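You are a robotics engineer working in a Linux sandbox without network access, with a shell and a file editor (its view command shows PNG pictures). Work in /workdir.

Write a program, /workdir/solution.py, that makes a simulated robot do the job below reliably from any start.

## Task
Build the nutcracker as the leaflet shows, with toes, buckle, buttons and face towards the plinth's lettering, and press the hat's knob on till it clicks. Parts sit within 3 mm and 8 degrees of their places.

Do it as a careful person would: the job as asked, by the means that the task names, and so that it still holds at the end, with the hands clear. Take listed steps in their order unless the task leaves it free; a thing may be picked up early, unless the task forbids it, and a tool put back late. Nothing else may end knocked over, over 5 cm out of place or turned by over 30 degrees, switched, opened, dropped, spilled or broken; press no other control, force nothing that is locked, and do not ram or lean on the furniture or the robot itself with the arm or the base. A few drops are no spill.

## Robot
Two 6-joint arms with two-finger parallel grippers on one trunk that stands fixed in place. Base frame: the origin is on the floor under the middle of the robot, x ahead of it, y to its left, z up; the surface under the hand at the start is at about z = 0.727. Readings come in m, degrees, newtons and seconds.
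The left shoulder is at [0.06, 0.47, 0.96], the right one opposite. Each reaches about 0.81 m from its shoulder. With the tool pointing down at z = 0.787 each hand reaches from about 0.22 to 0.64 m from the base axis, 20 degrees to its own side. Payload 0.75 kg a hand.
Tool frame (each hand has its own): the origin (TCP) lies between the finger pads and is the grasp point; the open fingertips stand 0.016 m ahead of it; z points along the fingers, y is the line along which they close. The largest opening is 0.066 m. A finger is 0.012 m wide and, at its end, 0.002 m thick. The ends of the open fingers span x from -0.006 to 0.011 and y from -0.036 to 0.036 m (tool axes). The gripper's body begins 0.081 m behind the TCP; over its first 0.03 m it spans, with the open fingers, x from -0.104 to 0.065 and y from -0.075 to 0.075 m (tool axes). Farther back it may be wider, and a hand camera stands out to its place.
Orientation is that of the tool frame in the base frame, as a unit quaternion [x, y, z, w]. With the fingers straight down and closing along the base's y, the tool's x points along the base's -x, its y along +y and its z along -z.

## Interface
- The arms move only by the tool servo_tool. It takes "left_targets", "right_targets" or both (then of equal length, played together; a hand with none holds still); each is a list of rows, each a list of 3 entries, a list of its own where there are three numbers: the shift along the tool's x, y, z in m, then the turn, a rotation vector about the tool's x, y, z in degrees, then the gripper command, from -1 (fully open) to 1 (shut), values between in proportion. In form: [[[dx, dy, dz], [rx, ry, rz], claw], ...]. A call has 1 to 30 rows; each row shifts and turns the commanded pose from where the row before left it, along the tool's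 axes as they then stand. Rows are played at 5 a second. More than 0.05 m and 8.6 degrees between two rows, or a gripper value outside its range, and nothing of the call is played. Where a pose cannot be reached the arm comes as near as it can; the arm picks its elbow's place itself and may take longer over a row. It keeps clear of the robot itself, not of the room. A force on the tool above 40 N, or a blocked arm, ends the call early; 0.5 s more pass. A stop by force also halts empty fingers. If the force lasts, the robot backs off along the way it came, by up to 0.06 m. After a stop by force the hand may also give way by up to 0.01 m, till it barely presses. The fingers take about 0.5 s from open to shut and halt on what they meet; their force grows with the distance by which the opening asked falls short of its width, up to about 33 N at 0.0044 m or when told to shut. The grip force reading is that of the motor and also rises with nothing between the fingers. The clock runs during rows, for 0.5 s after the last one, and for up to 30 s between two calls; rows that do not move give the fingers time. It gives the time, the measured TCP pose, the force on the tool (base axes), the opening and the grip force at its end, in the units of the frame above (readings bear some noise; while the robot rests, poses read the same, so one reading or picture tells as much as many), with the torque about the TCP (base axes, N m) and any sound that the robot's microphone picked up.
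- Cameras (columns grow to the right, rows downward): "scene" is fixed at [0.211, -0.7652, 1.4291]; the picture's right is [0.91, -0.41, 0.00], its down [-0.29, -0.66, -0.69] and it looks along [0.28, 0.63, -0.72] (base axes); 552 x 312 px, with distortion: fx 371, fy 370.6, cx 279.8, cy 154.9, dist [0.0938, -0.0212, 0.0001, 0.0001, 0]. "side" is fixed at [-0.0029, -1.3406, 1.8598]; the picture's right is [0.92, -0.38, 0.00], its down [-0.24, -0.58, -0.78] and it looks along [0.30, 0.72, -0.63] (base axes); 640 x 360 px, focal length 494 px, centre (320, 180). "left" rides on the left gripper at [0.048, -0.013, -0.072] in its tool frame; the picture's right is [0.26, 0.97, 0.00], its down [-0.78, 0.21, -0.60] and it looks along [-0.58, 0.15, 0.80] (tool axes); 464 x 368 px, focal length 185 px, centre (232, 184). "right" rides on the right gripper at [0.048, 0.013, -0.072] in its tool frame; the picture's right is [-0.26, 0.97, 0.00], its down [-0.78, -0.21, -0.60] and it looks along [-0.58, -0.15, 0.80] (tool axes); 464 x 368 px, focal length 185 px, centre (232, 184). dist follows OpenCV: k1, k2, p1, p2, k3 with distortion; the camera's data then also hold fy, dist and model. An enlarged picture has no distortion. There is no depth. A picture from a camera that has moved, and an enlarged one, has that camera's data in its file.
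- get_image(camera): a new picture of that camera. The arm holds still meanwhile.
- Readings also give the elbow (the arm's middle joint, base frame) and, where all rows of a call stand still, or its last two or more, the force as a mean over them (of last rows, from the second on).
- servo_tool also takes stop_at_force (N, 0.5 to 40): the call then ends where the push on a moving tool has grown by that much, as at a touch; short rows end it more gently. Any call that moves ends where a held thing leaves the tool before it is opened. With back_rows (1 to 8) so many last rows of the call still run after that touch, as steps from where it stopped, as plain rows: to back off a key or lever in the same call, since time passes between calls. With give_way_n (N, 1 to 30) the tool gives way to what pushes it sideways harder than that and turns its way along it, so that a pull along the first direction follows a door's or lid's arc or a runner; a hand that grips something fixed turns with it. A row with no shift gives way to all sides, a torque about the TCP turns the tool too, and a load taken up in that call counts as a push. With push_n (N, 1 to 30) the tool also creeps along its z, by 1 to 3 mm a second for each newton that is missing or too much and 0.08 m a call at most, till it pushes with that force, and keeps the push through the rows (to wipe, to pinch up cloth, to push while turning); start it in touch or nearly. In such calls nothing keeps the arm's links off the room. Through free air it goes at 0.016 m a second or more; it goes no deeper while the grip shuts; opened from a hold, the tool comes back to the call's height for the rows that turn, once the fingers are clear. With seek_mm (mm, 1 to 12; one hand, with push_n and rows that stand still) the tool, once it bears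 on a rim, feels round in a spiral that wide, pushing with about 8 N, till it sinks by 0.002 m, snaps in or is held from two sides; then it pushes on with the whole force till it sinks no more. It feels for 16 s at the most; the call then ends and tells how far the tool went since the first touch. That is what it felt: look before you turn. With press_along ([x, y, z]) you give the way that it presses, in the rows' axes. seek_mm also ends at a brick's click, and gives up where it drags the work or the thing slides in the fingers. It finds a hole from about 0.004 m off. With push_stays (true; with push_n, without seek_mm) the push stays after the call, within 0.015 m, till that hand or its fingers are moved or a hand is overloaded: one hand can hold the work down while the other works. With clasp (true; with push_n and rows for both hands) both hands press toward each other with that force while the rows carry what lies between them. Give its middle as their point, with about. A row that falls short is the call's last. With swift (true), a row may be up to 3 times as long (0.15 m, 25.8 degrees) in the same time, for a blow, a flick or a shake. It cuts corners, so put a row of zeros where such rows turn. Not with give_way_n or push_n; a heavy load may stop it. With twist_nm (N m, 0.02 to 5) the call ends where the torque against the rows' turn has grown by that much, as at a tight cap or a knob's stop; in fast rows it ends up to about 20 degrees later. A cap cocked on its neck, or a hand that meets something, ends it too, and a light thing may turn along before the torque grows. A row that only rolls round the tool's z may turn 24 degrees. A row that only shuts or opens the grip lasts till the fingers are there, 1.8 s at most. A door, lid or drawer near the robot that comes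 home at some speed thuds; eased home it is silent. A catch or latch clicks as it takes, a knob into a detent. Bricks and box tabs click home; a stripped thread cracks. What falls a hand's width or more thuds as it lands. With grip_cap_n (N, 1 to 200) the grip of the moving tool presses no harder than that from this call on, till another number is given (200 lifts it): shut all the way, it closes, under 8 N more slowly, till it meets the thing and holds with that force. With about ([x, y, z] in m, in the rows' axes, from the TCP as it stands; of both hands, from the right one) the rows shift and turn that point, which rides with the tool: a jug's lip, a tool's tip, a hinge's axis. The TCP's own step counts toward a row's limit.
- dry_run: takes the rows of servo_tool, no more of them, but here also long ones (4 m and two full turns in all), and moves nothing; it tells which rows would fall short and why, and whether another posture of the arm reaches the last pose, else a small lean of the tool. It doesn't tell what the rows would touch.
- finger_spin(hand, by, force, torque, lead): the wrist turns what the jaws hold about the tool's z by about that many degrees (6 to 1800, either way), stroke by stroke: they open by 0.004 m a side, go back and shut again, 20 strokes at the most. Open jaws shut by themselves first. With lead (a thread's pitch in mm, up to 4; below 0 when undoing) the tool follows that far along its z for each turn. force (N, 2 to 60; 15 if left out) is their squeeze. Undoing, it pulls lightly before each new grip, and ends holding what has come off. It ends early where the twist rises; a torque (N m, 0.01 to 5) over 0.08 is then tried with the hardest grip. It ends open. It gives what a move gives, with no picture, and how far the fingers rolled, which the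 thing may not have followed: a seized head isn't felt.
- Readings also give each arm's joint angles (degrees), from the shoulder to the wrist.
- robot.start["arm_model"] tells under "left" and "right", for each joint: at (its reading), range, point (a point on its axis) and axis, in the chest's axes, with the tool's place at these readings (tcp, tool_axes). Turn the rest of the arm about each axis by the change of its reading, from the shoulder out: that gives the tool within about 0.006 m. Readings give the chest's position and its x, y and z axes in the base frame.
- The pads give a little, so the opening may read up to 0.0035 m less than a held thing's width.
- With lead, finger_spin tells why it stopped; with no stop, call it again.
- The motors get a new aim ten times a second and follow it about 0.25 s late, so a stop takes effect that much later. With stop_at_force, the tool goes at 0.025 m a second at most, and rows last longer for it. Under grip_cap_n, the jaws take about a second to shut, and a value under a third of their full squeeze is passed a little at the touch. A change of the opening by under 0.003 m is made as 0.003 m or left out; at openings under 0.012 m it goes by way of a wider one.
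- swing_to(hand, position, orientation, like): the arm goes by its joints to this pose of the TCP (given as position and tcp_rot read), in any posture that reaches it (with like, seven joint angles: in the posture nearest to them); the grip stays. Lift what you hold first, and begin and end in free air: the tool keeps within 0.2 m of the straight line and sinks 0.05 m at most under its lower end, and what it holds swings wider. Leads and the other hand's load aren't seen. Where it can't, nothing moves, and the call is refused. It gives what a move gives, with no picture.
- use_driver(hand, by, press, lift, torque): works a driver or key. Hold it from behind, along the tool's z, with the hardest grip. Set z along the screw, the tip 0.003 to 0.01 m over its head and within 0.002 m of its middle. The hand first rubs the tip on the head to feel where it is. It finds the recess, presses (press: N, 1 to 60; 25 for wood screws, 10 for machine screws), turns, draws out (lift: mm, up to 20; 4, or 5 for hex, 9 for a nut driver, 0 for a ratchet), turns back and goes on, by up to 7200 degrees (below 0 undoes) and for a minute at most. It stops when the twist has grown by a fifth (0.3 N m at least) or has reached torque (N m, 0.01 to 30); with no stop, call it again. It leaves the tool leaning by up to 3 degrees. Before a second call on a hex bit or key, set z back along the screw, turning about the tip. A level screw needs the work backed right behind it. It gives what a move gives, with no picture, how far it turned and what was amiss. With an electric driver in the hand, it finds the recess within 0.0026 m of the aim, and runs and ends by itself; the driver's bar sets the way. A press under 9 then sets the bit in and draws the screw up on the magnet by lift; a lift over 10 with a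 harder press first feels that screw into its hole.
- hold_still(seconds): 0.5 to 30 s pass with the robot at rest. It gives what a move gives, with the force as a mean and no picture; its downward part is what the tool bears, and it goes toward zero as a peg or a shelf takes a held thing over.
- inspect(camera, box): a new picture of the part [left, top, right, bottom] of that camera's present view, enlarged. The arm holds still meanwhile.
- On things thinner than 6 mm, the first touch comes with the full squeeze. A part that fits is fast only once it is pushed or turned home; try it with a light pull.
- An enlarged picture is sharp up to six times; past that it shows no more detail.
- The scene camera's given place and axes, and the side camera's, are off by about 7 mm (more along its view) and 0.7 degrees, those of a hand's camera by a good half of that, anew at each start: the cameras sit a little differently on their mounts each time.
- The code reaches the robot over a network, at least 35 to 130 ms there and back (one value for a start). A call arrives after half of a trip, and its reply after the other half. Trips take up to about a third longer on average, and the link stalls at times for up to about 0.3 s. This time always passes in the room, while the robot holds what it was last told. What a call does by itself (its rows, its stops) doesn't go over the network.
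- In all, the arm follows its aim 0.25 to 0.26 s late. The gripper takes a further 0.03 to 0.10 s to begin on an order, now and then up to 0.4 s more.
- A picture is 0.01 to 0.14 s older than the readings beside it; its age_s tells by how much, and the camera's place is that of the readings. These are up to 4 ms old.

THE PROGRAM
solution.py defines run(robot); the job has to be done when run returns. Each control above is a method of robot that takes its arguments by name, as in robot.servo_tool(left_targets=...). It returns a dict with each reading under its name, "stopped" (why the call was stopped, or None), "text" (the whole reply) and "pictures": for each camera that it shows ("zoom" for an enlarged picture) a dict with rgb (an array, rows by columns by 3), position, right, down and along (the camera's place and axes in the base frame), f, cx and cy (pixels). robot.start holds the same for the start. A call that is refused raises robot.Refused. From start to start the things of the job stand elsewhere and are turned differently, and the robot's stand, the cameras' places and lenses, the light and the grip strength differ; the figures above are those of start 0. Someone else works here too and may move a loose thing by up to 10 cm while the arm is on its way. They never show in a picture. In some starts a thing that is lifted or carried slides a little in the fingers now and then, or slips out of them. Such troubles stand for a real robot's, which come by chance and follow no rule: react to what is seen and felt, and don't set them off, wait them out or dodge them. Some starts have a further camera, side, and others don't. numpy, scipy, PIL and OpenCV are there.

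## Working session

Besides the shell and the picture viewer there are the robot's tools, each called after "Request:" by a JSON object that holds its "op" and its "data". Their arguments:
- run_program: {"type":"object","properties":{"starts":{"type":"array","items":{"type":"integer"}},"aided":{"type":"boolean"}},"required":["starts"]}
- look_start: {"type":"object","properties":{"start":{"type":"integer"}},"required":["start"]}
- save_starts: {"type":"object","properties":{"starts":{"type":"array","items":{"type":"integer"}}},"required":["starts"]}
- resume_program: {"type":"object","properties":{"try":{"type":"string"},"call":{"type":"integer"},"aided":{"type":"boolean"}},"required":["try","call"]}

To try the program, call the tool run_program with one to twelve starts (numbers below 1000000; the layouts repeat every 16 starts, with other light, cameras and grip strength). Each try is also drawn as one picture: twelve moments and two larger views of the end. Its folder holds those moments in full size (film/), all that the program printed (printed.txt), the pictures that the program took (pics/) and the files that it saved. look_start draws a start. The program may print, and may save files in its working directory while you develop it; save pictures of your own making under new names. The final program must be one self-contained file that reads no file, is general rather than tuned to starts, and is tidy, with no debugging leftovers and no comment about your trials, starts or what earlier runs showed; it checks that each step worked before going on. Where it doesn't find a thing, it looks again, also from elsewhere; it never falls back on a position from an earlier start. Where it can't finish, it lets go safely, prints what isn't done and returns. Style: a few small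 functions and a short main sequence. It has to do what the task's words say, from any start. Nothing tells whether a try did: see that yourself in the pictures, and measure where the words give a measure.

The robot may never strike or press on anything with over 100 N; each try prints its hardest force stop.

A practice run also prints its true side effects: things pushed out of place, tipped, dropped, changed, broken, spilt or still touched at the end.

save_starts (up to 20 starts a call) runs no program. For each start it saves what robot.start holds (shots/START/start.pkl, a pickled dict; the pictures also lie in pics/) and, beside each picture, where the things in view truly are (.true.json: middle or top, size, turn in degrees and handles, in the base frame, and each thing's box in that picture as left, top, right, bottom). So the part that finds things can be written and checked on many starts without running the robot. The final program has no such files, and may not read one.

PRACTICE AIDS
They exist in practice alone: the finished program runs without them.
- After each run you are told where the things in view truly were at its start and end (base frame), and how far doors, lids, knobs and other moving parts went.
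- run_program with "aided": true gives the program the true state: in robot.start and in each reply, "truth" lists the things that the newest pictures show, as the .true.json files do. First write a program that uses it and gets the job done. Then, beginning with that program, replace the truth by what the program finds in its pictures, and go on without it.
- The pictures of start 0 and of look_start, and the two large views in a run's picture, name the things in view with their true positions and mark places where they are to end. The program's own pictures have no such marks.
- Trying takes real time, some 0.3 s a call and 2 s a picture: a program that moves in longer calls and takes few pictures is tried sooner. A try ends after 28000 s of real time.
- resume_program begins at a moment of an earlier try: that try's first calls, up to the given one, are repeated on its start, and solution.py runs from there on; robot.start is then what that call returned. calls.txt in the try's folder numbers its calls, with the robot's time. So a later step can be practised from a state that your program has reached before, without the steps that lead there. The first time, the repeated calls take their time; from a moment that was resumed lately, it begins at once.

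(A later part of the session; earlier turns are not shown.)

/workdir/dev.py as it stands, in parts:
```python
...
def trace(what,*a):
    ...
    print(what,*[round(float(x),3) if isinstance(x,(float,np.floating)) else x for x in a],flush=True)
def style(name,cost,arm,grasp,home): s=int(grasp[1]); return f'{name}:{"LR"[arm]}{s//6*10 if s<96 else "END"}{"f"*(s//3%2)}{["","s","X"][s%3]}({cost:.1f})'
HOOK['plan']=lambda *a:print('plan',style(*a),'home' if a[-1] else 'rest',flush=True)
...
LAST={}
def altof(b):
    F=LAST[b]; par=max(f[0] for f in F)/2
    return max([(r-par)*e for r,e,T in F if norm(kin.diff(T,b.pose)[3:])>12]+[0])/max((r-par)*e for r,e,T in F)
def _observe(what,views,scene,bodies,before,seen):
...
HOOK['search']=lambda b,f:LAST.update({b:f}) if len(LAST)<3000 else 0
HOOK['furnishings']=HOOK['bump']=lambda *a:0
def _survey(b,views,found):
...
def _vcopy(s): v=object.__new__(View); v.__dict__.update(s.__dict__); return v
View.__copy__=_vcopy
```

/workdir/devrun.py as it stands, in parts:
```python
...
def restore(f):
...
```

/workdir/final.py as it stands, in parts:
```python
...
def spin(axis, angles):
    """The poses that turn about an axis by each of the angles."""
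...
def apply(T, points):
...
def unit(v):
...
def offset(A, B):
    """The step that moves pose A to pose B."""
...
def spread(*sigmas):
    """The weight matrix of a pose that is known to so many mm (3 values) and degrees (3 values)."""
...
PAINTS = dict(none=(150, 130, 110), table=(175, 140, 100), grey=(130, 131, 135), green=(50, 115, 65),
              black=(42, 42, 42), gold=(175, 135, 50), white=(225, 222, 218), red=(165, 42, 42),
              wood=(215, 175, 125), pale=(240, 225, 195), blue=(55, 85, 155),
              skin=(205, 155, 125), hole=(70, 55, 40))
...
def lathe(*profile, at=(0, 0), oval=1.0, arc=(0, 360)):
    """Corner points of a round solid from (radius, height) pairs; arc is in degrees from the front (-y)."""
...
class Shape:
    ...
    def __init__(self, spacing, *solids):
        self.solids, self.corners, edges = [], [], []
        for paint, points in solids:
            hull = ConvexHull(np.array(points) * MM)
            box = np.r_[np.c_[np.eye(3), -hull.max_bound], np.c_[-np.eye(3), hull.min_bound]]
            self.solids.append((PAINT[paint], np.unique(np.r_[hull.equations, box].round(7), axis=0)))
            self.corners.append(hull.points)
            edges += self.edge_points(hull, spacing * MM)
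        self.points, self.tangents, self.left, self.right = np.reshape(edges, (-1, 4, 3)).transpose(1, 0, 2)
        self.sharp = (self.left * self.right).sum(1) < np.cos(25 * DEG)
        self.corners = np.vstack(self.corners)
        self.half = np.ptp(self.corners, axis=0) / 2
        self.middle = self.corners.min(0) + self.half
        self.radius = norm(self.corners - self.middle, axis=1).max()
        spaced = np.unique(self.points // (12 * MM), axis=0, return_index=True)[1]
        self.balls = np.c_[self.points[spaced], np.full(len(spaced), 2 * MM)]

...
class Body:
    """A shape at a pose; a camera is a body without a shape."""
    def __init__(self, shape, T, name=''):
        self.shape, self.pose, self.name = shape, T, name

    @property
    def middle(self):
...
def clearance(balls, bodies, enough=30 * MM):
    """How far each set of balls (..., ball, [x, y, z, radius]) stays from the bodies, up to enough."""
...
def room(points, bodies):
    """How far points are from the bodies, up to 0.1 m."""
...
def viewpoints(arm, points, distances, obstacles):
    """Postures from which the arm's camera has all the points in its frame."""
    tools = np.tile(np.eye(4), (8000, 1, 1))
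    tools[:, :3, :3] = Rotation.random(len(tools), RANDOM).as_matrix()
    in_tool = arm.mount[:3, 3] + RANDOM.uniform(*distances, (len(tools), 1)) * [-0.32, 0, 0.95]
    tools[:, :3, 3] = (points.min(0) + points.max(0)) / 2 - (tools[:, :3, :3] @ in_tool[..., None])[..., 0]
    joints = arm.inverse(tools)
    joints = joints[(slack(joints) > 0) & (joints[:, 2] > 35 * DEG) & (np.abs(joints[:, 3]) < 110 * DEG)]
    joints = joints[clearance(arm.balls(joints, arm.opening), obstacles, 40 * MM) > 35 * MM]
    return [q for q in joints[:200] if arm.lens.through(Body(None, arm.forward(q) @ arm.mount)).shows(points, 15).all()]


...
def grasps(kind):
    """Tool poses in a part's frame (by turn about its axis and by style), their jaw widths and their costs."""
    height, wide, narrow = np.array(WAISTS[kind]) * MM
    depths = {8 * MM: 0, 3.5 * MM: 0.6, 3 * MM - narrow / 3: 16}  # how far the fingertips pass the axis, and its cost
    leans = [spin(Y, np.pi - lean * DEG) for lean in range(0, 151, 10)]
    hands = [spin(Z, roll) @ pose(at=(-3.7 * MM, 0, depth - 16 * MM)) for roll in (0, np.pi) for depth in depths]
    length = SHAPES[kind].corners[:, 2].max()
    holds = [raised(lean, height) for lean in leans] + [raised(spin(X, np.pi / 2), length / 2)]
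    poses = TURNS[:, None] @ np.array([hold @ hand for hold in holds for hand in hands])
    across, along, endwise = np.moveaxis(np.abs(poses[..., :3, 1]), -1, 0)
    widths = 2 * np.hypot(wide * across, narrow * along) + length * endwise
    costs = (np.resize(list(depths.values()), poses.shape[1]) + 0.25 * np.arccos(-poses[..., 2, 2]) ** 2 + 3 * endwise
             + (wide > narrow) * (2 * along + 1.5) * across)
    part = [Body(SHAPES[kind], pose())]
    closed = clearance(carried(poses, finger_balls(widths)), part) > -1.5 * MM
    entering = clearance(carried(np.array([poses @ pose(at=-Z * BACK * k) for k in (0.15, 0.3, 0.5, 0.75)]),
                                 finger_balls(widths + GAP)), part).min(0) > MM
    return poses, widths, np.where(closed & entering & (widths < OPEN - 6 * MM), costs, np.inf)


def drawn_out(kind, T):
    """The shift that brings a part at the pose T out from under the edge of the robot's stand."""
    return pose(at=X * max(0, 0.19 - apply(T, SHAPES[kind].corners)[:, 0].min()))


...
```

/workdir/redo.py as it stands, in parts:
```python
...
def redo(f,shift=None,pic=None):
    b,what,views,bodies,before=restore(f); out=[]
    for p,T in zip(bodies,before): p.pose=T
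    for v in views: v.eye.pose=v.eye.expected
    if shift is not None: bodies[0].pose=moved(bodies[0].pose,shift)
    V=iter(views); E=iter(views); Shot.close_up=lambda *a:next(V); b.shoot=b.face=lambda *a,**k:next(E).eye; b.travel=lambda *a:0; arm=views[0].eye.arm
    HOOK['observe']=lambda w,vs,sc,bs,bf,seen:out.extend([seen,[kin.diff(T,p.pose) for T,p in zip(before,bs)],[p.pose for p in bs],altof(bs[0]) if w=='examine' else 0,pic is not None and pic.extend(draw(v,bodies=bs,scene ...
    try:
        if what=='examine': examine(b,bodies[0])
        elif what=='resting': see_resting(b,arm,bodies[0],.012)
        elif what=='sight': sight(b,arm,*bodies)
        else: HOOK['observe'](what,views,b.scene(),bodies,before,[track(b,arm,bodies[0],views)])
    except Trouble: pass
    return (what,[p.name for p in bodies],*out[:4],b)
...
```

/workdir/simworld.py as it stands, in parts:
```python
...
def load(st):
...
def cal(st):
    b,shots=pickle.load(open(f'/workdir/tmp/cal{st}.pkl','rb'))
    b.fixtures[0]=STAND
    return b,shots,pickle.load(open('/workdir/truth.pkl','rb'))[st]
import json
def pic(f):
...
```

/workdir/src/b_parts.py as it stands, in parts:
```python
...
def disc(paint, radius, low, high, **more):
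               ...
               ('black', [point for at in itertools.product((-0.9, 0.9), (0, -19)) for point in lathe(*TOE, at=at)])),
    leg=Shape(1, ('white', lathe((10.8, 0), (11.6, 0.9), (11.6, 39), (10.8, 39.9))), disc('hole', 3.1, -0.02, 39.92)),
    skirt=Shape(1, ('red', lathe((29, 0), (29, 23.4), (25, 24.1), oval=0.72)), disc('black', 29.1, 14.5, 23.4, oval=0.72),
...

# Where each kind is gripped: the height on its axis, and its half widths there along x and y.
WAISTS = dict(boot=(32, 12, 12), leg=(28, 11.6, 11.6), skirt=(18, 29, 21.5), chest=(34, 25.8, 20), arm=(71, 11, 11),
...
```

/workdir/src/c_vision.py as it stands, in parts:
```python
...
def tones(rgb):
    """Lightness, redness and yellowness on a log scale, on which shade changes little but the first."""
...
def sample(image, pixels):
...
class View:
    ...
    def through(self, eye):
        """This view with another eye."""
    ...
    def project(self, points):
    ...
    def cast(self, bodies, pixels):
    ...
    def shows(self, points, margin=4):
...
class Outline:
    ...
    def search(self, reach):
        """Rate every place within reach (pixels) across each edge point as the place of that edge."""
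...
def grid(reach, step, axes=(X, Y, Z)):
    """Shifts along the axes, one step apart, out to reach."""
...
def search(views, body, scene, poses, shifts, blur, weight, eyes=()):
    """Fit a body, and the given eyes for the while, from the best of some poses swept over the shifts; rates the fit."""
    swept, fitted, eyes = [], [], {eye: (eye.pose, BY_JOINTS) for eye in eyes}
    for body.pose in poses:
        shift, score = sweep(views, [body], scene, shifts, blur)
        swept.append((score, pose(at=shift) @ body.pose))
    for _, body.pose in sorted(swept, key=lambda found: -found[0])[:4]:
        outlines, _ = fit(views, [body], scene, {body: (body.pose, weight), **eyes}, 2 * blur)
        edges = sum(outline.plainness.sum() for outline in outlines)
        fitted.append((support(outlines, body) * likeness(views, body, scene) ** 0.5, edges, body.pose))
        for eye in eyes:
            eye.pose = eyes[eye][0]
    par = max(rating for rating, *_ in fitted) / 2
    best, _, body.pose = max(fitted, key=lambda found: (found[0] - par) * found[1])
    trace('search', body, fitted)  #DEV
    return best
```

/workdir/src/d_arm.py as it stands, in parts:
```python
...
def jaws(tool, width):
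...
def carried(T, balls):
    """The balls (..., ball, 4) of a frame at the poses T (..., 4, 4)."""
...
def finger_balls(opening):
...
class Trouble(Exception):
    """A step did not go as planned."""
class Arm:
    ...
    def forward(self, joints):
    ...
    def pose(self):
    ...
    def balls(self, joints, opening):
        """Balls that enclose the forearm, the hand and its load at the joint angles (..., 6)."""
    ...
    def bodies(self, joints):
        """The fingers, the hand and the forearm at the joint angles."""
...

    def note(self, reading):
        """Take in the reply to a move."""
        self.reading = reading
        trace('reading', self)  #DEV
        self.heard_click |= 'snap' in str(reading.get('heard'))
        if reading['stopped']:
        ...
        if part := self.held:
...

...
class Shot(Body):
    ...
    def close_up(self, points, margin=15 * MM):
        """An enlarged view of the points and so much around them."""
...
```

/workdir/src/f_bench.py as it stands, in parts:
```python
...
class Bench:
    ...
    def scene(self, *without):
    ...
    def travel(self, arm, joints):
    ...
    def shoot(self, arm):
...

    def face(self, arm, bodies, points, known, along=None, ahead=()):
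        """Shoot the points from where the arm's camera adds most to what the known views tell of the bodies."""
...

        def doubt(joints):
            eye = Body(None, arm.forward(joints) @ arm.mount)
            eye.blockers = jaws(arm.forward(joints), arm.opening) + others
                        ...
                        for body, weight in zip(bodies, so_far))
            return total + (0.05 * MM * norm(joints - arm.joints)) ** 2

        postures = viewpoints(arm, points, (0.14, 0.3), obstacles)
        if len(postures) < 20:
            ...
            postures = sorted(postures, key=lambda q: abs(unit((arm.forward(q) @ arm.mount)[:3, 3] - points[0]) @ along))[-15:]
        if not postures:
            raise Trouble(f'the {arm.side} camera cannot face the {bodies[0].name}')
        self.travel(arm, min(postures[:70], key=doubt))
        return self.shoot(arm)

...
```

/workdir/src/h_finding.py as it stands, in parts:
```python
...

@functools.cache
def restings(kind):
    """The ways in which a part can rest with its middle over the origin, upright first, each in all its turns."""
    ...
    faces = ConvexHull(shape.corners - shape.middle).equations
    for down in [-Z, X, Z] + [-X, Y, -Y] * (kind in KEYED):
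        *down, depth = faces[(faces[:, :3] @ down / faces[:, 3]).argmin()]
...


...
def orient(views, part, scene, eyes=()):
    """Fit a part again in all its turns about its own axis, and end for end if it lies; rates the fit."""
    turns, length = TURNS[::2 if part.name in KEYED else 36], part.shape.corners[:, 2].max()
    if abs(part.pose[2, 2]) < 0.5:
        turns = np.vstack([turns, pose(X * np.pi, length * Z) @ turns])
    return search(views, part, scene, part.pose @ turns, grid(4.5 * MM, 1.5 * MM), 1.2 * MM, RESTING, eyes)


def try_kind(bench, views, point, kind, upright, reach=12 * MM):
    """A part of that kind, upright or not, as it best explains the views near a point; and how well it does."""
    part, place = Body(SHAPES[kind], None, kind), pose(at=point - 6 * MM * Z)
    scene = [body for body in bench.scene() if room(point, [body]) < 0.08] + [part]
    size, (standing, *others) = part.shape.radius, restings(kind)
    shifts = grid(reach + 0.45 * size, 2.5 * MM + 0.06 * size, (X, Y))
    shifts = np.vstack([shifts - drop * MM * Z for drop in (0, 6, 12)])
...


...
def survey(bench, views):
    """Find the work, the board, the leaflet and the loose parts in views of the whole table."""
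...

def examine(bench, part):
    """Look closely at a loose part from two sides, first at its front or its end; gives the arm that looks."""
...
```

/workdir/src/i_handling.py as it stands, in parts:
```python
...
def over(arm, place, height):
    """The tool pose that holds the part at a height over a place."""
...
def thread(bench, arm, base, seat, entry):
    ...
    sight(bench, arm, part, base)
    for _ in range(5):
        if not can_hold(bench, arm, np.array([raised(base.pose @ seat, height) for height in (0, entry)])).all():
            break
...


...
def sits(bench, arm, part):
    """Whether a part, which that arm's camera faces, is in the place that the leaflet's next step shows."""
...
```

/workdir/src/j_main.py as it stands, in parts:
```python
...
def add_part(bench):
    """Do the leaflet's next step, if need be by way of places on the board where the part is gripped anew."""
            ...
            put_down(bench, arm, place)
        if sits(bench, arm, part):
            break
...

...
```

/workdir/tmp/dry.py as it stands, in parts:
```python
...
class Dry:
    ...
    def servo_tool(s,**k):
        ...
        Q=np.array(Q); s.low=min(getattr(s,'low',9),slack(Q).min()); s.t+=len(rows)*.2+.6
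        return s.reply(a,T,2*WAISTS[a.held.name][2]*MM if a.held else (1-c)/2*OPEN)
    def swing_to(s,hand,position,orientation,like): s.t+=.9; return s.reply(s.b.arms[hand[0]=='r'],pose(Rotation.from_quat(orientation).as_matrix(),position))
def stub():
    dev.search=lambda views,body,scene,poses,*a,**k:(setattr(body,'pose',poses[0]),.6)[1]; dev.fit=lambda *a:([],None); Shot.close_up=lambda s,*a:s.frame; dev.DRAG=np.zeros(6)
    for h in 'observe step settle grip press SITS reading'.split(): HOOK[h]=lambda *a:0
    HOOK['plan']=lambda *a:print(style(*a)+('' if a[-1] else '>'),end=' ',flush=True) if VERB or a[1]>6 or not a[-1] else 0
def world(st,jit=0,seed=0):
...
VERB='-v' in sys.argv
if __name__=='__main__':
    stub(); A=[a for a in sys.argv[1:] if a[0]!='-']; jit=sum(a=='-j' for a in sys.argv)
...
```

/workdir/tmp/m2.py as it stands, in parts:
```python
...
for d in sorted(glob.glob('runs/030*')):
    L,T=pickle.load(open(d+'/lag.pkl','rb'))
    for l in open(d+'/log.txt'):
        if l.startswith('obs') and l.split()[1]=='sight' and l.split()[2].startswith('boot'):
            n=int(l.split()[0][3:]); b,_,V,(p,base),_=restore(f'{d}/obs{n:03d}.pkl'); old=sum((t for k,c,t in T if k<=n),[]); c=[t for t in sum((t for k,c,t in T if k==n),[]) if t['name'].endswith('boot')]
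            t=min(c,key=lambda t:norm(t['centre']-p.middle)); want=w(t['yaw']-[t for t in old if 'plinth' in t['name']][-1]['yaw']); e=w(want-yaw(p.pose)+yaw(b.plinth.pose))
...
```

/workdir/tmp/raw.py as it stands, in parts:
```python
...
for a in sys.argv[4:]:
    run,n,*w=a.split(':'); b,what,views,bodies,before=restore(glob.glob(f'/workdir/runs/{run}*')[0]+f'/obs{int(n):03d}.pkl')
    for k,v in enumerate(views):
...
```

View /workdir/tmp/o.jpg

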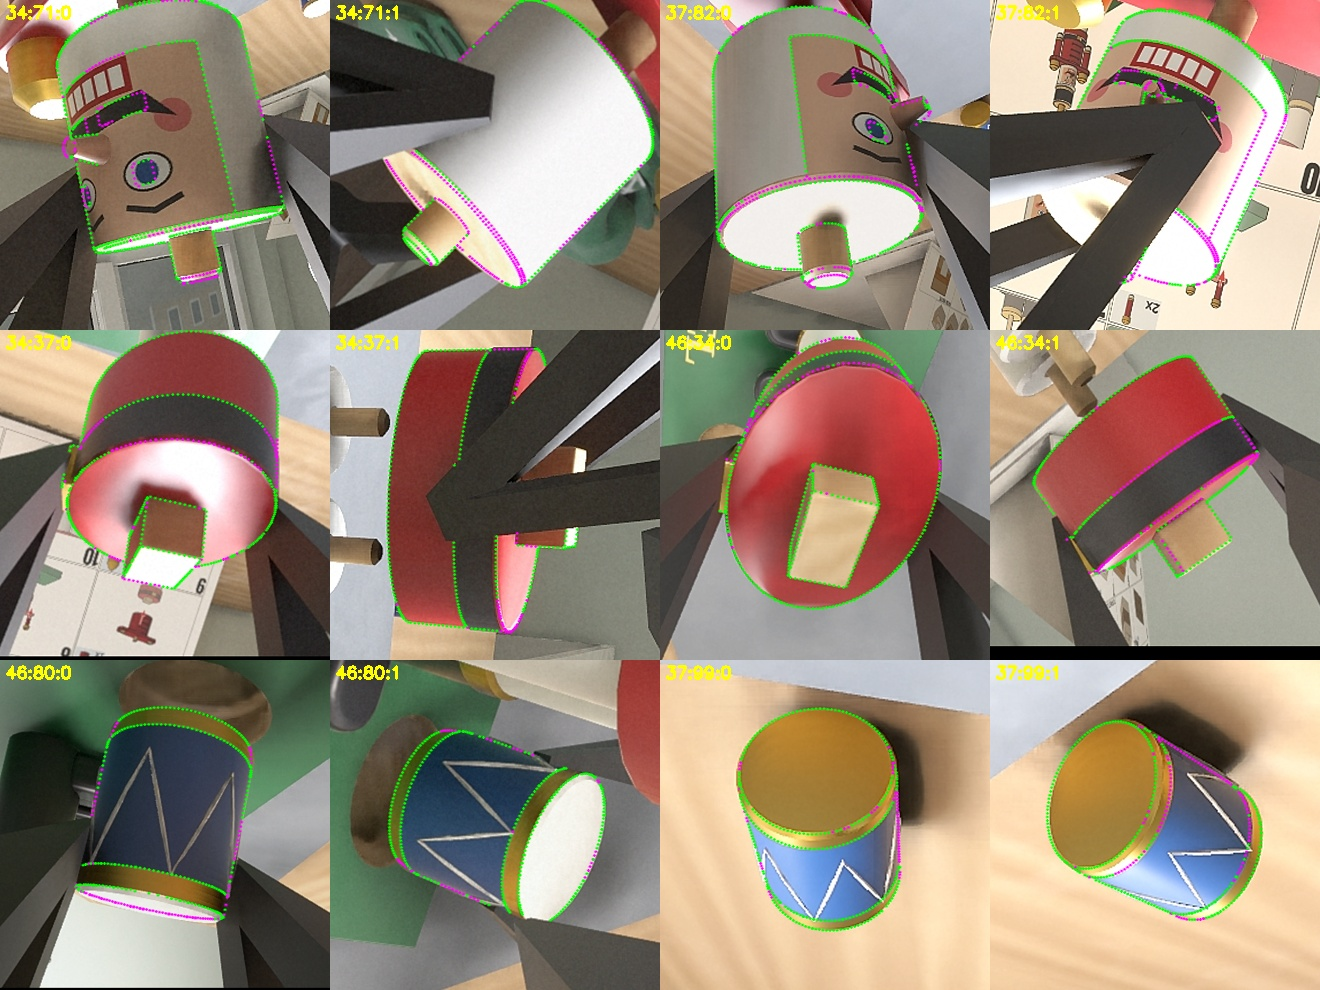

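```bash
cd /workdir && cat > tmp/m3.py <<'E'
from devrun import *
yaw=lambda T:np.degrees(np.arctan2(T[1,0],T[0,0])); w=lambda a:(a+180)%360-180
def sights(kind,run='030'):
  O=[]
  for d in sorted(glob.glob(f'runs/{run}*')):
    L,T=pickle.load(open(d+'/lag.pkl','rb'))
    for l in open(d+'/log.txt'):
        if l.startswith('obs') and l.split()[1]=='sight' and l.split()[2].startswith(kind):
            n=int(l.split()[0][3:]); b,_,V,(p,base),_=restore(f'{d}/obs{n:03d}.pkl'); old=sum((t for k,c,t in T if k<=n),[]); c=[t for t in sum((t for k,c,t in T if k==n),[]) if t['name'].endswith(kind)]
            t=min(c,key=lambda t:norm(t['centre']-p.middle)); want=w(t['yaw']-[t for t in old if 'plinth' in t['name']][-1]['yaw']); e=w(want-yaw(p.pose)+yaw(b.plinth.pose))*(kind in KEYED)
            if abs(e)<10: p.pose=p.pose@spin(Z,e*DEG); O.append((b,V[:2],p,want))
  return O
if __name__=='__main__':
  A,H=np.meshgrid(np.arange(-80,80,.2)*DEG,np.arange(43,-1,-.1)); pts=np.dstack([21*np.sin(A),-21*np.cos(A),H])*MM; Ls=[]
  for b,V,p,_ in sights('head'):
    for v in V:
        W=apply(p.pose,pts); px,dp=v.project(W); c=(unit(v.eye.pose[:3,3]-W)*(unit(pts*[1,1,0])@p.pose[:3,:3].T)).sum(2)
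        vis=cv2.resize(np.uint8(v.cast(b.scene(p),px[::4,::4].reshape(-1,2))[0].reshape(110,200)*dp[::4,::4]<1),(800,440))
        im=sample(v.rgb,px); Ls.append(np.ma.array(im,mask=np.repeat(((c<.4)|(vis==0)|~v.shows(W))[...,None],3,2)))
  im=np.uint8(np.ma.median(np.ma.stack(Ls),0).filled(0))[...,::-1].copy()
  for a in range(-70,80,10): cv2.line(im,((a+80)*5,425),((a+80)*5,440),(255,0,0)); cv2.putText(im,str(a),((a+80)*5-12,420),0,.4,(255,0,0))
  for z in range(5,43,5): cv2.line(im,(0,(43-z)*10),(30,(43-z)*10),(255,0,0)); cv2.putText(im,str(z),(32,(43-z)*10+4),0,.4,(255,0,0))
  cv2.imwrite('tmp/o.jpg',im)
E
./py tmp/m3.py
```

```text
(no output)
```

View /workdir/tmp/o.jpg

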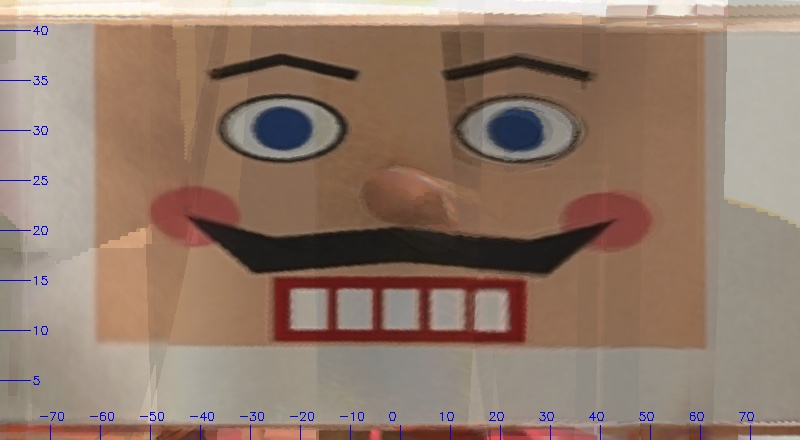

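```bash
cd /workdir && ./py - <<'E'
from tmp.ed import ed
ed('b',("               disc('skin', 21.1","    hat=Shape"),'''               disc('skin', 21.07, 8.6, 40.6, arc=(-61, 61)), stud('skin', 0, 23.3, (3, 20), (1.8, 26.8)),
               disc('red', 21.14, 8.6, 15.3, arc=(-25, 25)), disc('white', 21.21, 10, 14.2, arc=(-22, 22)),
               *[('black', [point for a in range(0, 29, 7)
                            for point in lathe((21.15, 17 - a / 24), (21.15, 20.3 - a / 22), arc=(a * s, a * s))]) for s in SIDES],
               *[stud('blue', 23.4 * s, 30.1, (2.15, 20), (2.15, 21.12)) for s in SIDES]),
''',
"def slab(",'''def stud(paint, angle, height, *profile):
    """A round solid that sticks out level from the axis, at an angle from the front."""
    return paint, apply(pose(Z * angle * DEG, height * Z) @ spin(X, np.pi / 2), lathe(*profile))


def slab(''')
E
cat > tmp/m4.py <<'E'
from tmp.m3 import *
for kind in sys.argv[1:]:
    E=[];R=[]
    for b,V,p,want in sights(kind):
        R.append(search(V,p,b.scene(),p.pose@spin(Z,np.array([-6,5])*DEG),grid(MM,MM),MM,spread(3,8),[V[1].eye])); E.append(w(yaw(p.pose)-yaw(b.plinth.pose)-want))
    print(kind,np.mean(R).round(3),np.std(E).round(2),fmt(E,0))
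E
./py tmp/m4.py head boot
```

```text
head 0.554 0.24 [-0 -0 -1 -0 0 -0 0 0 -0 -0 0 -0 -1 -0 -0]
boot 0.568 0.8 [1 -0 1 0 0 -0 1 1 -0 0 -1 -1 -1 -0 -0 -1 0 0 -1 -0 1 1 1 -0 0 0 1 1 -0 -1 -1 -0 -0 0 -0 -0 -0 4 -0 0 -1 -0 0 -1]
```

```bash
cd /workdir && ./py - <<'E'
from tmp.ed import ed
ed('a',"white=(225, 222, 218), red=(165, 42, 42),\n              wood","white=(225, 222, 218), chalk=(225, 222, 218),\n              red=(165, 42, 42), wood",
'''        self.shape, self.pose, self.name = shape, T, name
''','''        self.shape, self.pose, self.name = shape, T, name
        self.rivals = []  # other poses that explained the last views nearly as well
''')
ed('b',"(10.8, 39.9))), disc('hole', 3.1, -0.02, 39.92)),","(10.8, 39.9))), disc('hole', 3.1, -0.02, 39.92),\n              disc('chalk', 10.8, -0.01, 1)),",
("# Where each kind is gripped","KEYED ="),'''# Where each kind can be gripped, the best place first: the height on its axis, and its half widths there along x and y.
WAISTS = dict(boot=[(32, 12, 12)], leg=[(28, 11.6, 11.6)], skirt=[(18, 29, 21.5), (34, 11.5, 11.5)],
              chest=[(34, 25.8, 20), (63, 5, 5)], arm=[(71, 11, 11)], head=[(28, 21, 21), (49, 5, 5)],
              hat=[(26, 22, 22)], knob=[(10, 8, 8)], drum=[(26, 16, 16)])
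''')
ed('c',("    best, _, body.pose = max(fitted","    trace('search'"),'''    merit, best, body.pose = max((((rating - par) * edges, rating, T) for rating, edges, T in fitted), key=lambda found: found[0])
    body.rivals = [T for rating, edges, T in fitted
                   if (rating - par) * edges > 0.88 * merit and norm(offset(body.pose, T)[3:]) > 12 * DEG]
''')
ed('e',("@functools.cache\ndef grasps","    depths = "),'''def grasps_at(kind, height, wide, narrow):
    """Tool poses round one waist of a part, their jaw widths and their costs."""
''',
"(wide > narrow) * (2 * along + 1.5) * across)","(wide > narrow) * (20 * along ** 2 * across + 1.5) * across)",
("    entering = clearance","\n\ndef drawn_out"),'''    entering = clearance(carried(np.array([poses @ pose(at=-Z * BACK * k) for k in np.linspace(0.15, 1, 6)]),
                                 finger_balls(widths + GAP)), part).min(0)
    costs += 4 * np.exp(1 - entering / MM)
    return poses, widths, np.where(closed & (entering > MM) & (widths < OPEN - 6 * MM), costs, np.inf)


@functools.cache
def grasps(kind):
    """Tool poses in a part's frame (by turn about its axis and by style), their jaw widths and their costs."""
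    poses, widths, costs = zip(*[grasps_at(kind, *np.array(waist) * MM) for waist in WAISTS[kind]])
    return np.hstack(poses), np.hstack(widths), np.hstack([cost + 3 * rank for rank, cost in enumerate(costs)])
''')
ed('f',"    def face(self, arm, bodies, points, known, along=None, ahead=()):","    def face(self, arm, bodies, points, known, ahead=()):",
("        postures = viewpoints(arm, points, (0.14, 0.3), obstacles)","        if not postures:"),"        postures = close_viewpoints(arm, points, obstacles)\n",
("            eye = Body(None, arm.forward(joints) @ arm.mount)","            total = "),"            view = arm.preview(joints, others)\n",
"return total + (0.05 * MM * norm(joints - arm.joints)) ** 2","return total * (1 + 0.05 * norm(joints - arm.joints))")
ed('d','''    def note(self, reading):''','''    def preview(self, joints, in_the_way=()):
        """The frame that the camera would have at the joint angles."""
        eye = Body(None, self.forward(joints) @ self.mount)
        eye.blockers = [*jaws(self.forward(joints), self.opening), *in_the_way]
        return self.lens.through(eye)

    def note(self, reading):''')
ed('e',"arm.lens.through(Body(None, arm.forward(q) @ arm.mount)).shows(points, 15).all()]\n",'''arm.preview(q).shows(points, 15).all()]


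def close_viewpoints(arm, points, obstacles):
    postures = viewpoints(arm, points, (0.14, 0.3), obstacles)
    return (postures if len(postures) > 20 else postures + viewpoints(arm, points, (0.3, 0.45), obstacles))[:70]
''')
ed('f',"min(postures[:70], key=doubt)","min(postures, key=doubt)")
ed('h',("    return search(views, part, scene, part.pose @ turns","\n\ndef try_kind"),'''    gaps = clearance(carried(part.pose @ turns, part.shape.balls), [body for body in scene if body is not part], 0.0)
    poses = part.pose @ turns[gaps > gaps.max() - 5 * MM]
    return search(views, part, scene, poses, grid(4.5 * MM, 1.5 * MM), 1.2 * MM, RESTING, eyes)
''',
("def examine(",None),'''def telling_view(bench, part, views):
    """A close view of a part, by either arm and from a new side, that best tells its pose from a rival one."""
    rival, others = Body(part.shape, (part.rivals or [part.pose @ spin(Z, np.pi)])[0]), bench.scene(part)
    sides = [unit(view.eye.pose[:3, 3] - part.middle) for view in views]

    def merit(arm, joints):
        view = arm.preview(joints)
        pixel, depth = view.project(part.middle)
        pixels = pixel + grid(1, 0.07, (X, Y))[:, :2] * part.shape.radius * view.f / depth
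        (_, paint, which), (_, other_paint, _) = (view.cast([body] + others, pixels) for body in (part, rival))
        novelty = min([1] + [norm(unit(view.eye.pose[:3, 3] - part.middle) - side) for side in sides])
        return ((paint != other_paint).sum() + 0.1 * (which == 0).sum()) * novelty / (depth + 0.1)

    options = [(arm, joints) for arm in bench.arms
               for joints in close_viewpoints(arm, part.corners, bench.scene() + bench.other(arm).bodies(PARK))]
    if not options:
        raise Trouble(f'no camera can face the {part.name}')
    arm, joints = max(options, key=lambda option: merit(*option))
    bench.travel(bench.other(arm), PARK)
    bench.travel(arm, joints)
    return bench.shoot(arm).close_up(part.corners, 35 * MM)


def locate(bench, part, views):
    """Measure a loose part in close views, even if it has rolled or fallen over."""
    point = np.r_[part.middle[:2], bench.board.pose[2, 3] + 6 * MM]
    before = part.pose  #DEV
    search(views, part, bench.scene(), [part.pose], grid(14 * MM, 2 * MM), 2 * MM, RESTING)
    seen = orient(views, part, bench.scene(), [view.eye for view in views[1:]])
    if seen < 2 * SEEN:
        for rating, other in [try_kind(bench, views, point, part.name, upright, part) for upright in (True, False)]:
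            trace('other', seen, rating)  #DEV
            if rating > seen + 0.1:
                seen, part.pose, part.rivals = rating, other.pose, other.rivals
    trace('observe', 'examine', views, bench.scene(), [part], [before], [seen])  #DEV
    if seen < SEEN:
        raise Trouble(f'the {part.name} is not where it was seen')


def countersunk(bench, views, end):
    """How plainly the views show a countersink round the bore in a leg's end (a pose, z inward); below 0, that none is there."""
    rings, votes = apply(end, np.reshape(lathe((3.7, 0), (4.8, 0)), (2, -1, 3)) * MM), 0
    for view in views:
        pixels, depth = view.project(rings)
        inner, outer = tones(sample(view.smooth, pixels))[..., 0]
        seen = view.cast(bench.scene(), pixels[1])[0] * (depth[1] - MM) < 1
        facing = unit(end[:3, 3] - view.eye.pose[:3, 3]) @ end[:3, 2]
        votes += max(facing - 0.3, 0) * seen @ (np.minimum(np.abs(inner - outer), 0.1) - 0.03)
        trace('ring', facing, seen, inner - outer)  #DEV
    return votes


def examine(bench, part):
    """Look closely at a loose part from new sides till its pose is beyond doubt; gives the arm that looked last."""
    for arm in bench.arms:
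        arm.opening = OPEN
    views = [telling_view(bench, part, [])]
    while len(views) < (4 if part.rivals else 2):
        views.append(telling_view(bench, part, views))
        locate(bench, part, views)
    if part.name == 'leg' and abs(part.pose[2, 2]) < 0.7:
        part.pose = max(part.pose, part.pose @ part.shape.end_for_end, key=lambda T: countersunk(bench, views, T))
    return views[-1].eye.arm
''',
("    turns, length = TURNS","    gaps = "),'''    turns = TURNS[::2 if part.name in KEYED else 36]
    if abs(part.pose[2, 2]) < 0.7:
        turns = np.vstack([turns, part.shape.end_for_end @ turns])
''',
("def try_kind(","    size, (standing"),'''def try_kind(bench, views, point, kind, upright, instead_of=None):
    """A part of that kind, upright or not, as it best explains the views near a point; and how well it does."""
    part, place = Body(SHAPES[kind], None, kind), pose(at=point - 6 * MM * Z)
    scene = [body for body in bench.scene(instead_of) if room(point, [body]) < 0.08] + [part]
''',"grid(reach + 0.45 * size,","grid((40 if instead_of else 12) * MM + 0.45 * size,",
"for down in [-Z, X, Z] + [-X, Y, -Y] * (kind in KEYED):","for down in [-Z, X] + [Z] * (kind != 'leg') + [-X, Y, -Y] * (kind in KEYED):")
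ed('a',"        spaced = np.unique","        self.end_for_end = pose(X * np.pi, 2 * self.middle[2] * Z)\n        spaced = np.unique")
ed('j',"    for _ in range(5):\n        if sits","    for _ in range(7):\n        if sits","        if sits(bench, arm, part):","        if kind not in KEYED and sits(bench, arm, part):")
ed('dev.py',"s=int(grasp[1]); return f'{name}:{\"LR\"[arm]}","k,s=divmod(int(grasp[1]),102); return f'{name}:{\"LR\"[arm]}{\"P\"*k}",
"def altof(b):\n","def altof(b):\n    if b not in LAST: return 0\n",
"HOOK['furnishings']=","HOOK['ring']=lambda f,s,d:print(f'ring {f:.2f} {s.sum()} {np.minimum(np.abs(d[s]),.1).mean():.3f}') if f>.3 and s.any() else 0\nHOOK['furnishings']=",
"View.__copy__=_vcopy","View.__copy__=_vcopy; Body.rivals=[]")
ed('tmp/dry.py',"2*WAISTS[a.held.name][2]*MM","2*WAISTS[a.held.name][0][2]*MM","'observe step","'ring observe step","dev.DRAG=np.zeros(6)","dev.DRAG=np.zeros(6); dev.countersunk=lambda *a:0; dev.orient=lambda *a:.6")
ed('redo.py',"examine(b,bodies[0])","locate(b,bodies[0],views)")
E
./py redo.py 030_start37:1,17,70,78 030_start42:7,64,67 030_start34:1,3,13 030_start47:1,5,67; ./py tmp/p3.py 29 4;./py tmp/p3.py 5 4; ./py tmp/dry.py -v 29 5
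```

```text
030_start37/obs001 examine boot:0.60[0.2 -2.2 -0.0 -1.5 -0.2 23.4] alt0.73 
other 0.311 0.111
other 0.311 0.181
030_start37/obs017 examine boot:0.31[1.2 -0.6 -6.4 0.3 -0.9 -64.2] alt1.00 
other 0.517 0.135
other 0.517 0.486
030_start37/obs070 examine head:0.52[0.0 -0.3 1.9 -41.3 24.5 -1.2] alt0.68 
030_start37/obs078 examine head:0.55[0.2 -0.6 -0.4 -0.6 -0.3 -17.4] alt0.97 
030_start42/obs007 examine boot:0.57[-0.7 0.8 0.2 1.0 -0.1 -2.7] alt0.73 
030_start42/obs064 examine head:0.54[0.2 -0.7 0.7 0.3 -0.9 -142.2] alt0.99 
030_start42/obs067 examine head:0.58[-0.6 -1.7 -0.3 0.1 0.9 167.9] alt0.97 
other 0.468 0.088
other 0.468 0.451
030_start34/obs001 examine boot:0.47[-3.2 -6.2 -3.5 -3.5 -1.9 -0.5] alt0.57 
030_start34/obs003 examine boot:0.55[-0.2 0.7 1.2 1.7 -2.0 0.8] alt0.66 
030_start34/obs013 examine boot:0.65[0.8 -0.8 -0.6 -0.4 0.3 2.8] alt0.96 
other 0.482 0.178
other 0.482 0.472
030_start47/obs001 examine boot:0.48[-0.4 1.0 1.0 2.5 -2.1 1.0] alt0.77 
030_start47/obs005 examine boot:0.56[-1.6 -4.4 1.9 108.2 -64.6 -3.9] alt0.69 
other 0.442 0.365
other 0.442 0.347
030_start47/obs067 examine head:0.44[-1.4 1.7 0.1 0.2 -1.4 -141.3] alt0.99 
plinth [0.447 0.037 0.744] -169.0
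skirt [0.643 -0.009 0.743] 5.0 [('plinth', 70), ('', 51)]
  start left 0 []
  start right 10 [(3, ':LP50s(4.1)'), (4, ':LP50s(4.1)'), (5, ':LP60s(5.6)')]
  start free left 2 [(32, ':LP70X(15.6)'), (31, ':LP70X(15.6)')]
  start free right 26 [(2, ':LP60s(3.8)'), (2, ':LP60(3.8)'), (4, ':LP50fs(3.9)')]
  goal left 1480 [(18, ':L30f(0.4)'), (18, ':L30(0.4)'), (18, ':L20f(0.4)')]
  goal right 1011 [(18, ':L40f(0.4)'), (18, ':L40(0.4)'), (18, ':L50f(0.4)')]
plinth [0.467 -0.033 0.740] -122.0
skirt [0.688 0.088 0.740] 11.0 []
  start left 58 [(33, ':LP60(3.2)'), (33, ':LP60s(3.3)'), (32, ':LP50(3.3)')]
  start right 0 []
  start free left 58 [(33, ':LP60(3.2)'), (33, ':LP60s(3.3)'), (32, ':LP50(3.3)')]
  start free right 0 []
  goal left 867 [(9, ':L40f(1.2)'), (9, ':L40(1.2)'), (9, ':L30(1.3)')]
  goal right 1347 [(18, ':L20(0.3)'), (18, ':L30(0.3)'), (18, ':L10(0.5)')]
29 L13: boot:L40(1.2) boot:L10f(0.9) leg:L30(0.8) Traceback (most recent call last):
  File "/workdir/tmp/dry.py", line 47, in <module>
    while len(b.built)<12: add_part(b)
                           ~~~~~~~~^^^
  File "/workdir/src/j_main.py", line 21, in add_part
    if sits(bench, examine(bench, part), part):
                   ~~~~~~~^^^^^^^^^^^^^
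  File "/workdir/src/h_finding.py", line 205, in examine
    part.pose = max(part.pose, part.pose @ part.shape.end_for_end, key=lambda T: countersunk(bench, views, T))
                                           ^^^^^^^^^^^^^^^^^^^^^^
AttributeError: 'Shape' object has no attribute 'end_for_end'
```

```bash
cd /workdir && ./py - <<'E'
from tmp.ed import ed
ed('simworld.py',"    b.fixtures[0]=STAND\n","    b.fixtures[0]=STAND\n    for p in b.loose: p.shape=SHAPES[p.name]\n")
E
(./py tmp/dry.py 0 1 18 19 4 5 22 23 > tmp/d1.txt 2>&1 &) ; ./py tmp/dry.py 24 25 26 27 28 29 30 31; sleep 5; cat tmp/d1.txt
```

```text
24 L8: arm:R30(4.5)> knob:L100fs(15.2)> | t1384 n727 low1 cpu79
25 L9: chest:R20(3.4)> knob:R90fs(11.4)> | t1406 n730 low0 cpu71
26 L10: knob:R90fs(11.7)> drum:L20(3.4)> | t1340 n701 low2 cpu66
27 L11: boot:L30f(3.5)> | t1324 n677 low3 cpu55
28 L12: head:R30(3.4)> | t1286 n676 low-0 cpu58
29 L13: skirt:RP50s(10.1)> | t1288 n671 low-2 cpu50
30 L14: head:L110s(14.6)> | t1301 n684 low1 cpu64
31 L15: boot:L80fs(6.6)> skirt:LP60(8.8)> chest:R20(3.9)> | t1493 n768 low-1 cpu71
0 L0: knob:R100s(13.2)> | t1348 n693 low6 cpu71
1 L1: knob:LENDs(16.6)> | t1393 n698 low-1 cpu57
18 L2: boot:L80f(4.9)> chest:R30(5.6)> drum:L20(4.4)> | t1430 n750 low3 cpu73
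19 L3: boot:L100fs(10.0)> boot:L50s(4.8)> | t1402 n720 low-1 cpu62
4 L4: drum:L40f(3.9)> | t1327 n679 low1 cpu51
5 L5: boot:L40f(3.8)> leg:L50s(5.3)> skirt:LP60(9.2)> head:R100f(6.6)> head:R40f(3.2)> drum:L70s(8.0) | t1650 n849 low1 cpu94
22 L6: boot:L110fs(10.6)> | t1312 n690 low1 cpu55
23 L7: boot:L30f(4.2)> drum:L20(3.6)> | t1391 n714 low-1 cpu56
```

```bash
cd /workdir && ./py tmp/short.py 030_start47 | cut -c1-700 | sed -n '3,11p'; G=0.7 O=1 ./py tmp/raw.py 4 300 45 030_start47:1 030_start47:2 030_start47:3 030_start47:4 030_start47:34 030_start47:35 030_start47:36
```

```text
0 boot w278: o17 o42 E1=45/97(r121) L80fs(8.8)>rest r35 r36... h38(r17) E5=66/97(d8)(r140) L40fs(2.5) r30(d3) r26(d5)(r7)... Trouble: the boot is not in the fingers. work0.603 survey leg69(t88) knob66(t89) skirt65(t30) leg63 head62 arm60 hat59 boot58 arm56 chest52 drum47 boot37(t89) cpu 128
0 boot w527: E8=64/84(r33) L50fs(4.0) r55 r50 S11=63,63 S12=62,63 n0.7 n1.1vvvvvvvvvvvvvvvvvv S13=49,65 SITS0.6/2.4
1 boot w672: E14=68/99 L20f(0.6) r70(d4) r57(r4). S17=67(r8),59 S18=67,61 n0.8 n1.0vvvvvvvvvvvvvvvv S19=50(r4),53 SITS0.7/3.9
2 leg w791: E20=75 L10(0.6) r64 r49. S23=57,49 S24=58,49 n0.7 n0.5vvvvvvvvv S25=73,59 SITS0.4/0.1
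3 leg w884: E26=84/100(d40)(r180) L70fs(2.2) r67 r40 S29=56,47 S30=55,48 n0.6 n1.4vv~47vvvvvvvvvv S31=65,55 SITS0.3/0.0
4 skirt w1026: E32=66/90 L60s(8.6)>rest r49 r36 Trouble: the skirt is not in the fingers. work0.596 survey hat65 skirt64(t26) arm64 knob62(t89) head59 arm56 chest50 drum44 cpu 167
4 skirt w1154: E35=66/87 L60s(8.3)>rest r44 r38. h42 o41 o3 E39=51/76 L0f(0.5) r48 r51. S42=55,55 S43=57,54 n1.1 n0.7vvv S44=57,55 SITS0.4/0.4
5 chest w1312: E45=61/85 R20(3.7)>rest r53 r47. h45 E49=72/80 L20(0.4) r43 r34 S52=58,51 S53=58,50 n2.1 n1.3vv S54=62,54(r2) SITS0.9/2.6
6 arm w1460: E55=70 R40s(2.9) r70 r68 S58=55,59 S59=56,59 n0.5 n1.6vvvvvvv S60=47,61 SITS0.7/0.5
```

View /workdir/tmp/o.jpg

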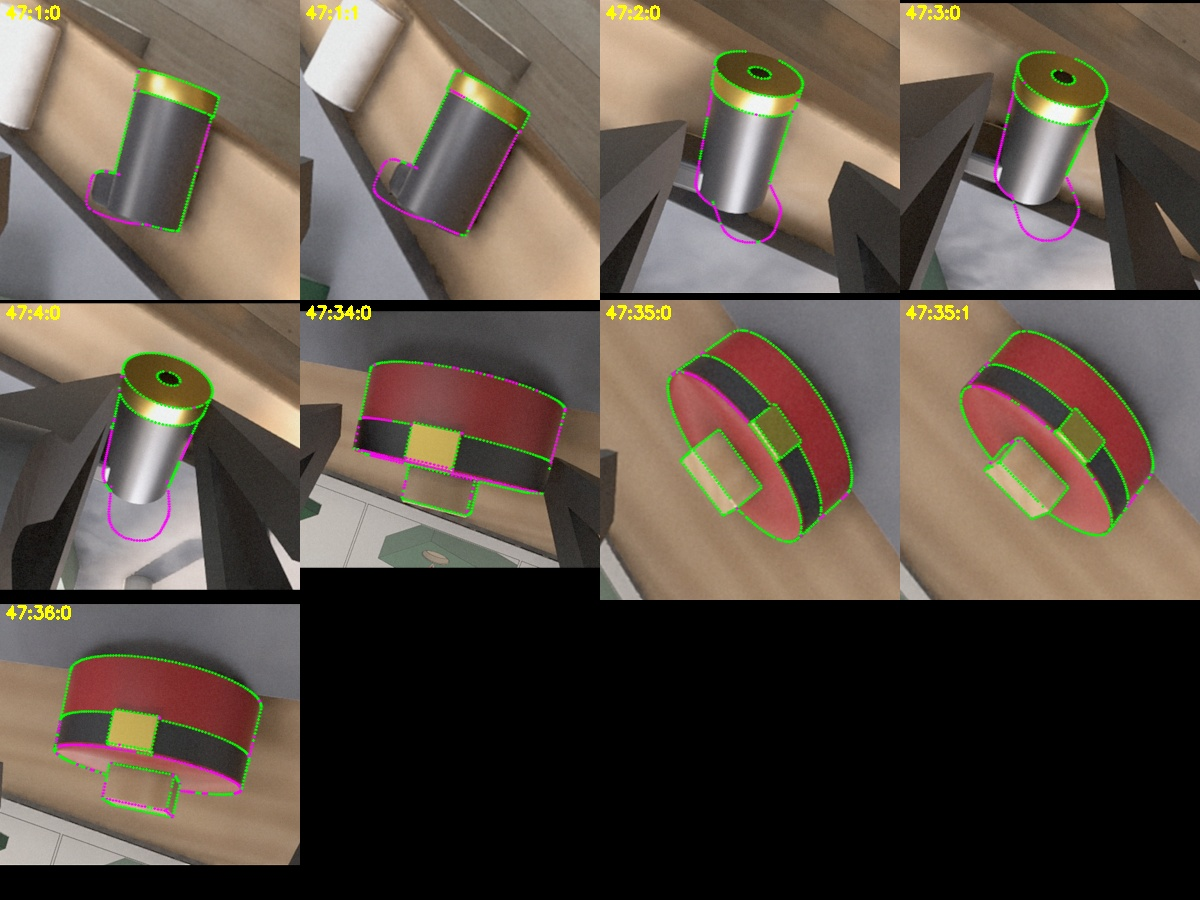

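```bash
cd /workdir && cat > tmp/mem.py <<'E'
import tracemalloc,resource
from tmp.dry import *
from devrun import restore
P={}
def wrap(n):
    f=getattr(dev,n)
    def g(*a,**k):
        tracemalloc.reset_peak(); r=f(*a,**k); P[n]=max(P.get(n,0),tracemalloc.get_traced_memory()[1]>>20); return r
    setattr(dev,n,g)
print('base',resource.getrusage(0).ru_maxrss>>10); tracemalloc.start()
for n in 'sweep overlay route viewpoints grasps_at grasp_costs cheapest_carry'.split(): wrap(n)
b,V=restore('runs/030_start34/survey113.pkl'); dev.survey(b,V); print(P,resource.getrusage(0).ru_maxrss>>10); del V
stub(); b,R=world(5)
while len(b.built)<9: dev.add_part(b)
print(P,resource.getrusage(0).ru_maxrss>>10)
E
./py tmp/mem.py; free -m
```

```text
base 107
work 0.625 [-0.1 0.1 -0.3]
survey arm67 leg64 knob62(t88) skirt61(t23) head61 hat58 boot57 chest57 leg53 arm52 drum50 boot48(t85) cpu 64
{'sweep': 150, 'overlay': 163} 378
boot:L40f(3.8)> leg:L50s(5.3)> skirt:LP60(9.2)> head:R100f(6.6)> head:R40f(3.2)> {'sweep': 150, 'overlay': 163, 'viewpoints': 88, 'route': 91, 'grasps_at': 1151, 'grasp_costs': 1151, 'cheapest_carry': 165} 1311
               total        used        free      shared  buff/cache   available
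Mem:            3984         347        3349          13         530        3637
Swap:              0           0           0
```

```bash
cd /workdir && ./py - <<'E'
from tmp.ed import ed
ed('e',("    entering = clearance","    costs += 4"),'''    entering = np.min([clearance(carried(poses @ pose(at=-Z * BACK * k), finger_balls(widths + GAP)), part, 6 * MM)
                       for k in np.linspace(0.15, 1, 6)], 0)
''',"finger_balls(widths)), part) > -1.5 * MM","finger_balls(widths)), part, 0.0) > -1.5 * MM",
("    opening = np.array(","    usable[usable] ="),"    openings = [np.minimum(widths + GAP, OPEN)] * 5 + [widths] * 5\n",
"    gaps = clearance(arm.balls(joints[:, usable], opening[:, usable]), obstacles, 12 * MM).min(0)","    gaps = np.min([clearance(arm.balls(q[usable], opening[usable]), obstacles, 12 * MM) for q, opening in zip(joints, openings)], 0)")
E
sed -i 's/^b,V=restore.*$//' tmp/mem.py; ./py tmp/mem.py; cat solution.py
```

```text
base 107
boot:L40f(3.8)> leg:L50s(5.3)> skirt:LP60(9.2)> head:R100f(6.6)> head:R40f(3.2)> {'viewpoints': 60, 'route': 62, 'grasps_at': 122, 'grasp_costs': 122, 'cheapest_carry': 141} 253
import sys; sys.path.insert(0,'/workdir')
from devrun import run
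```

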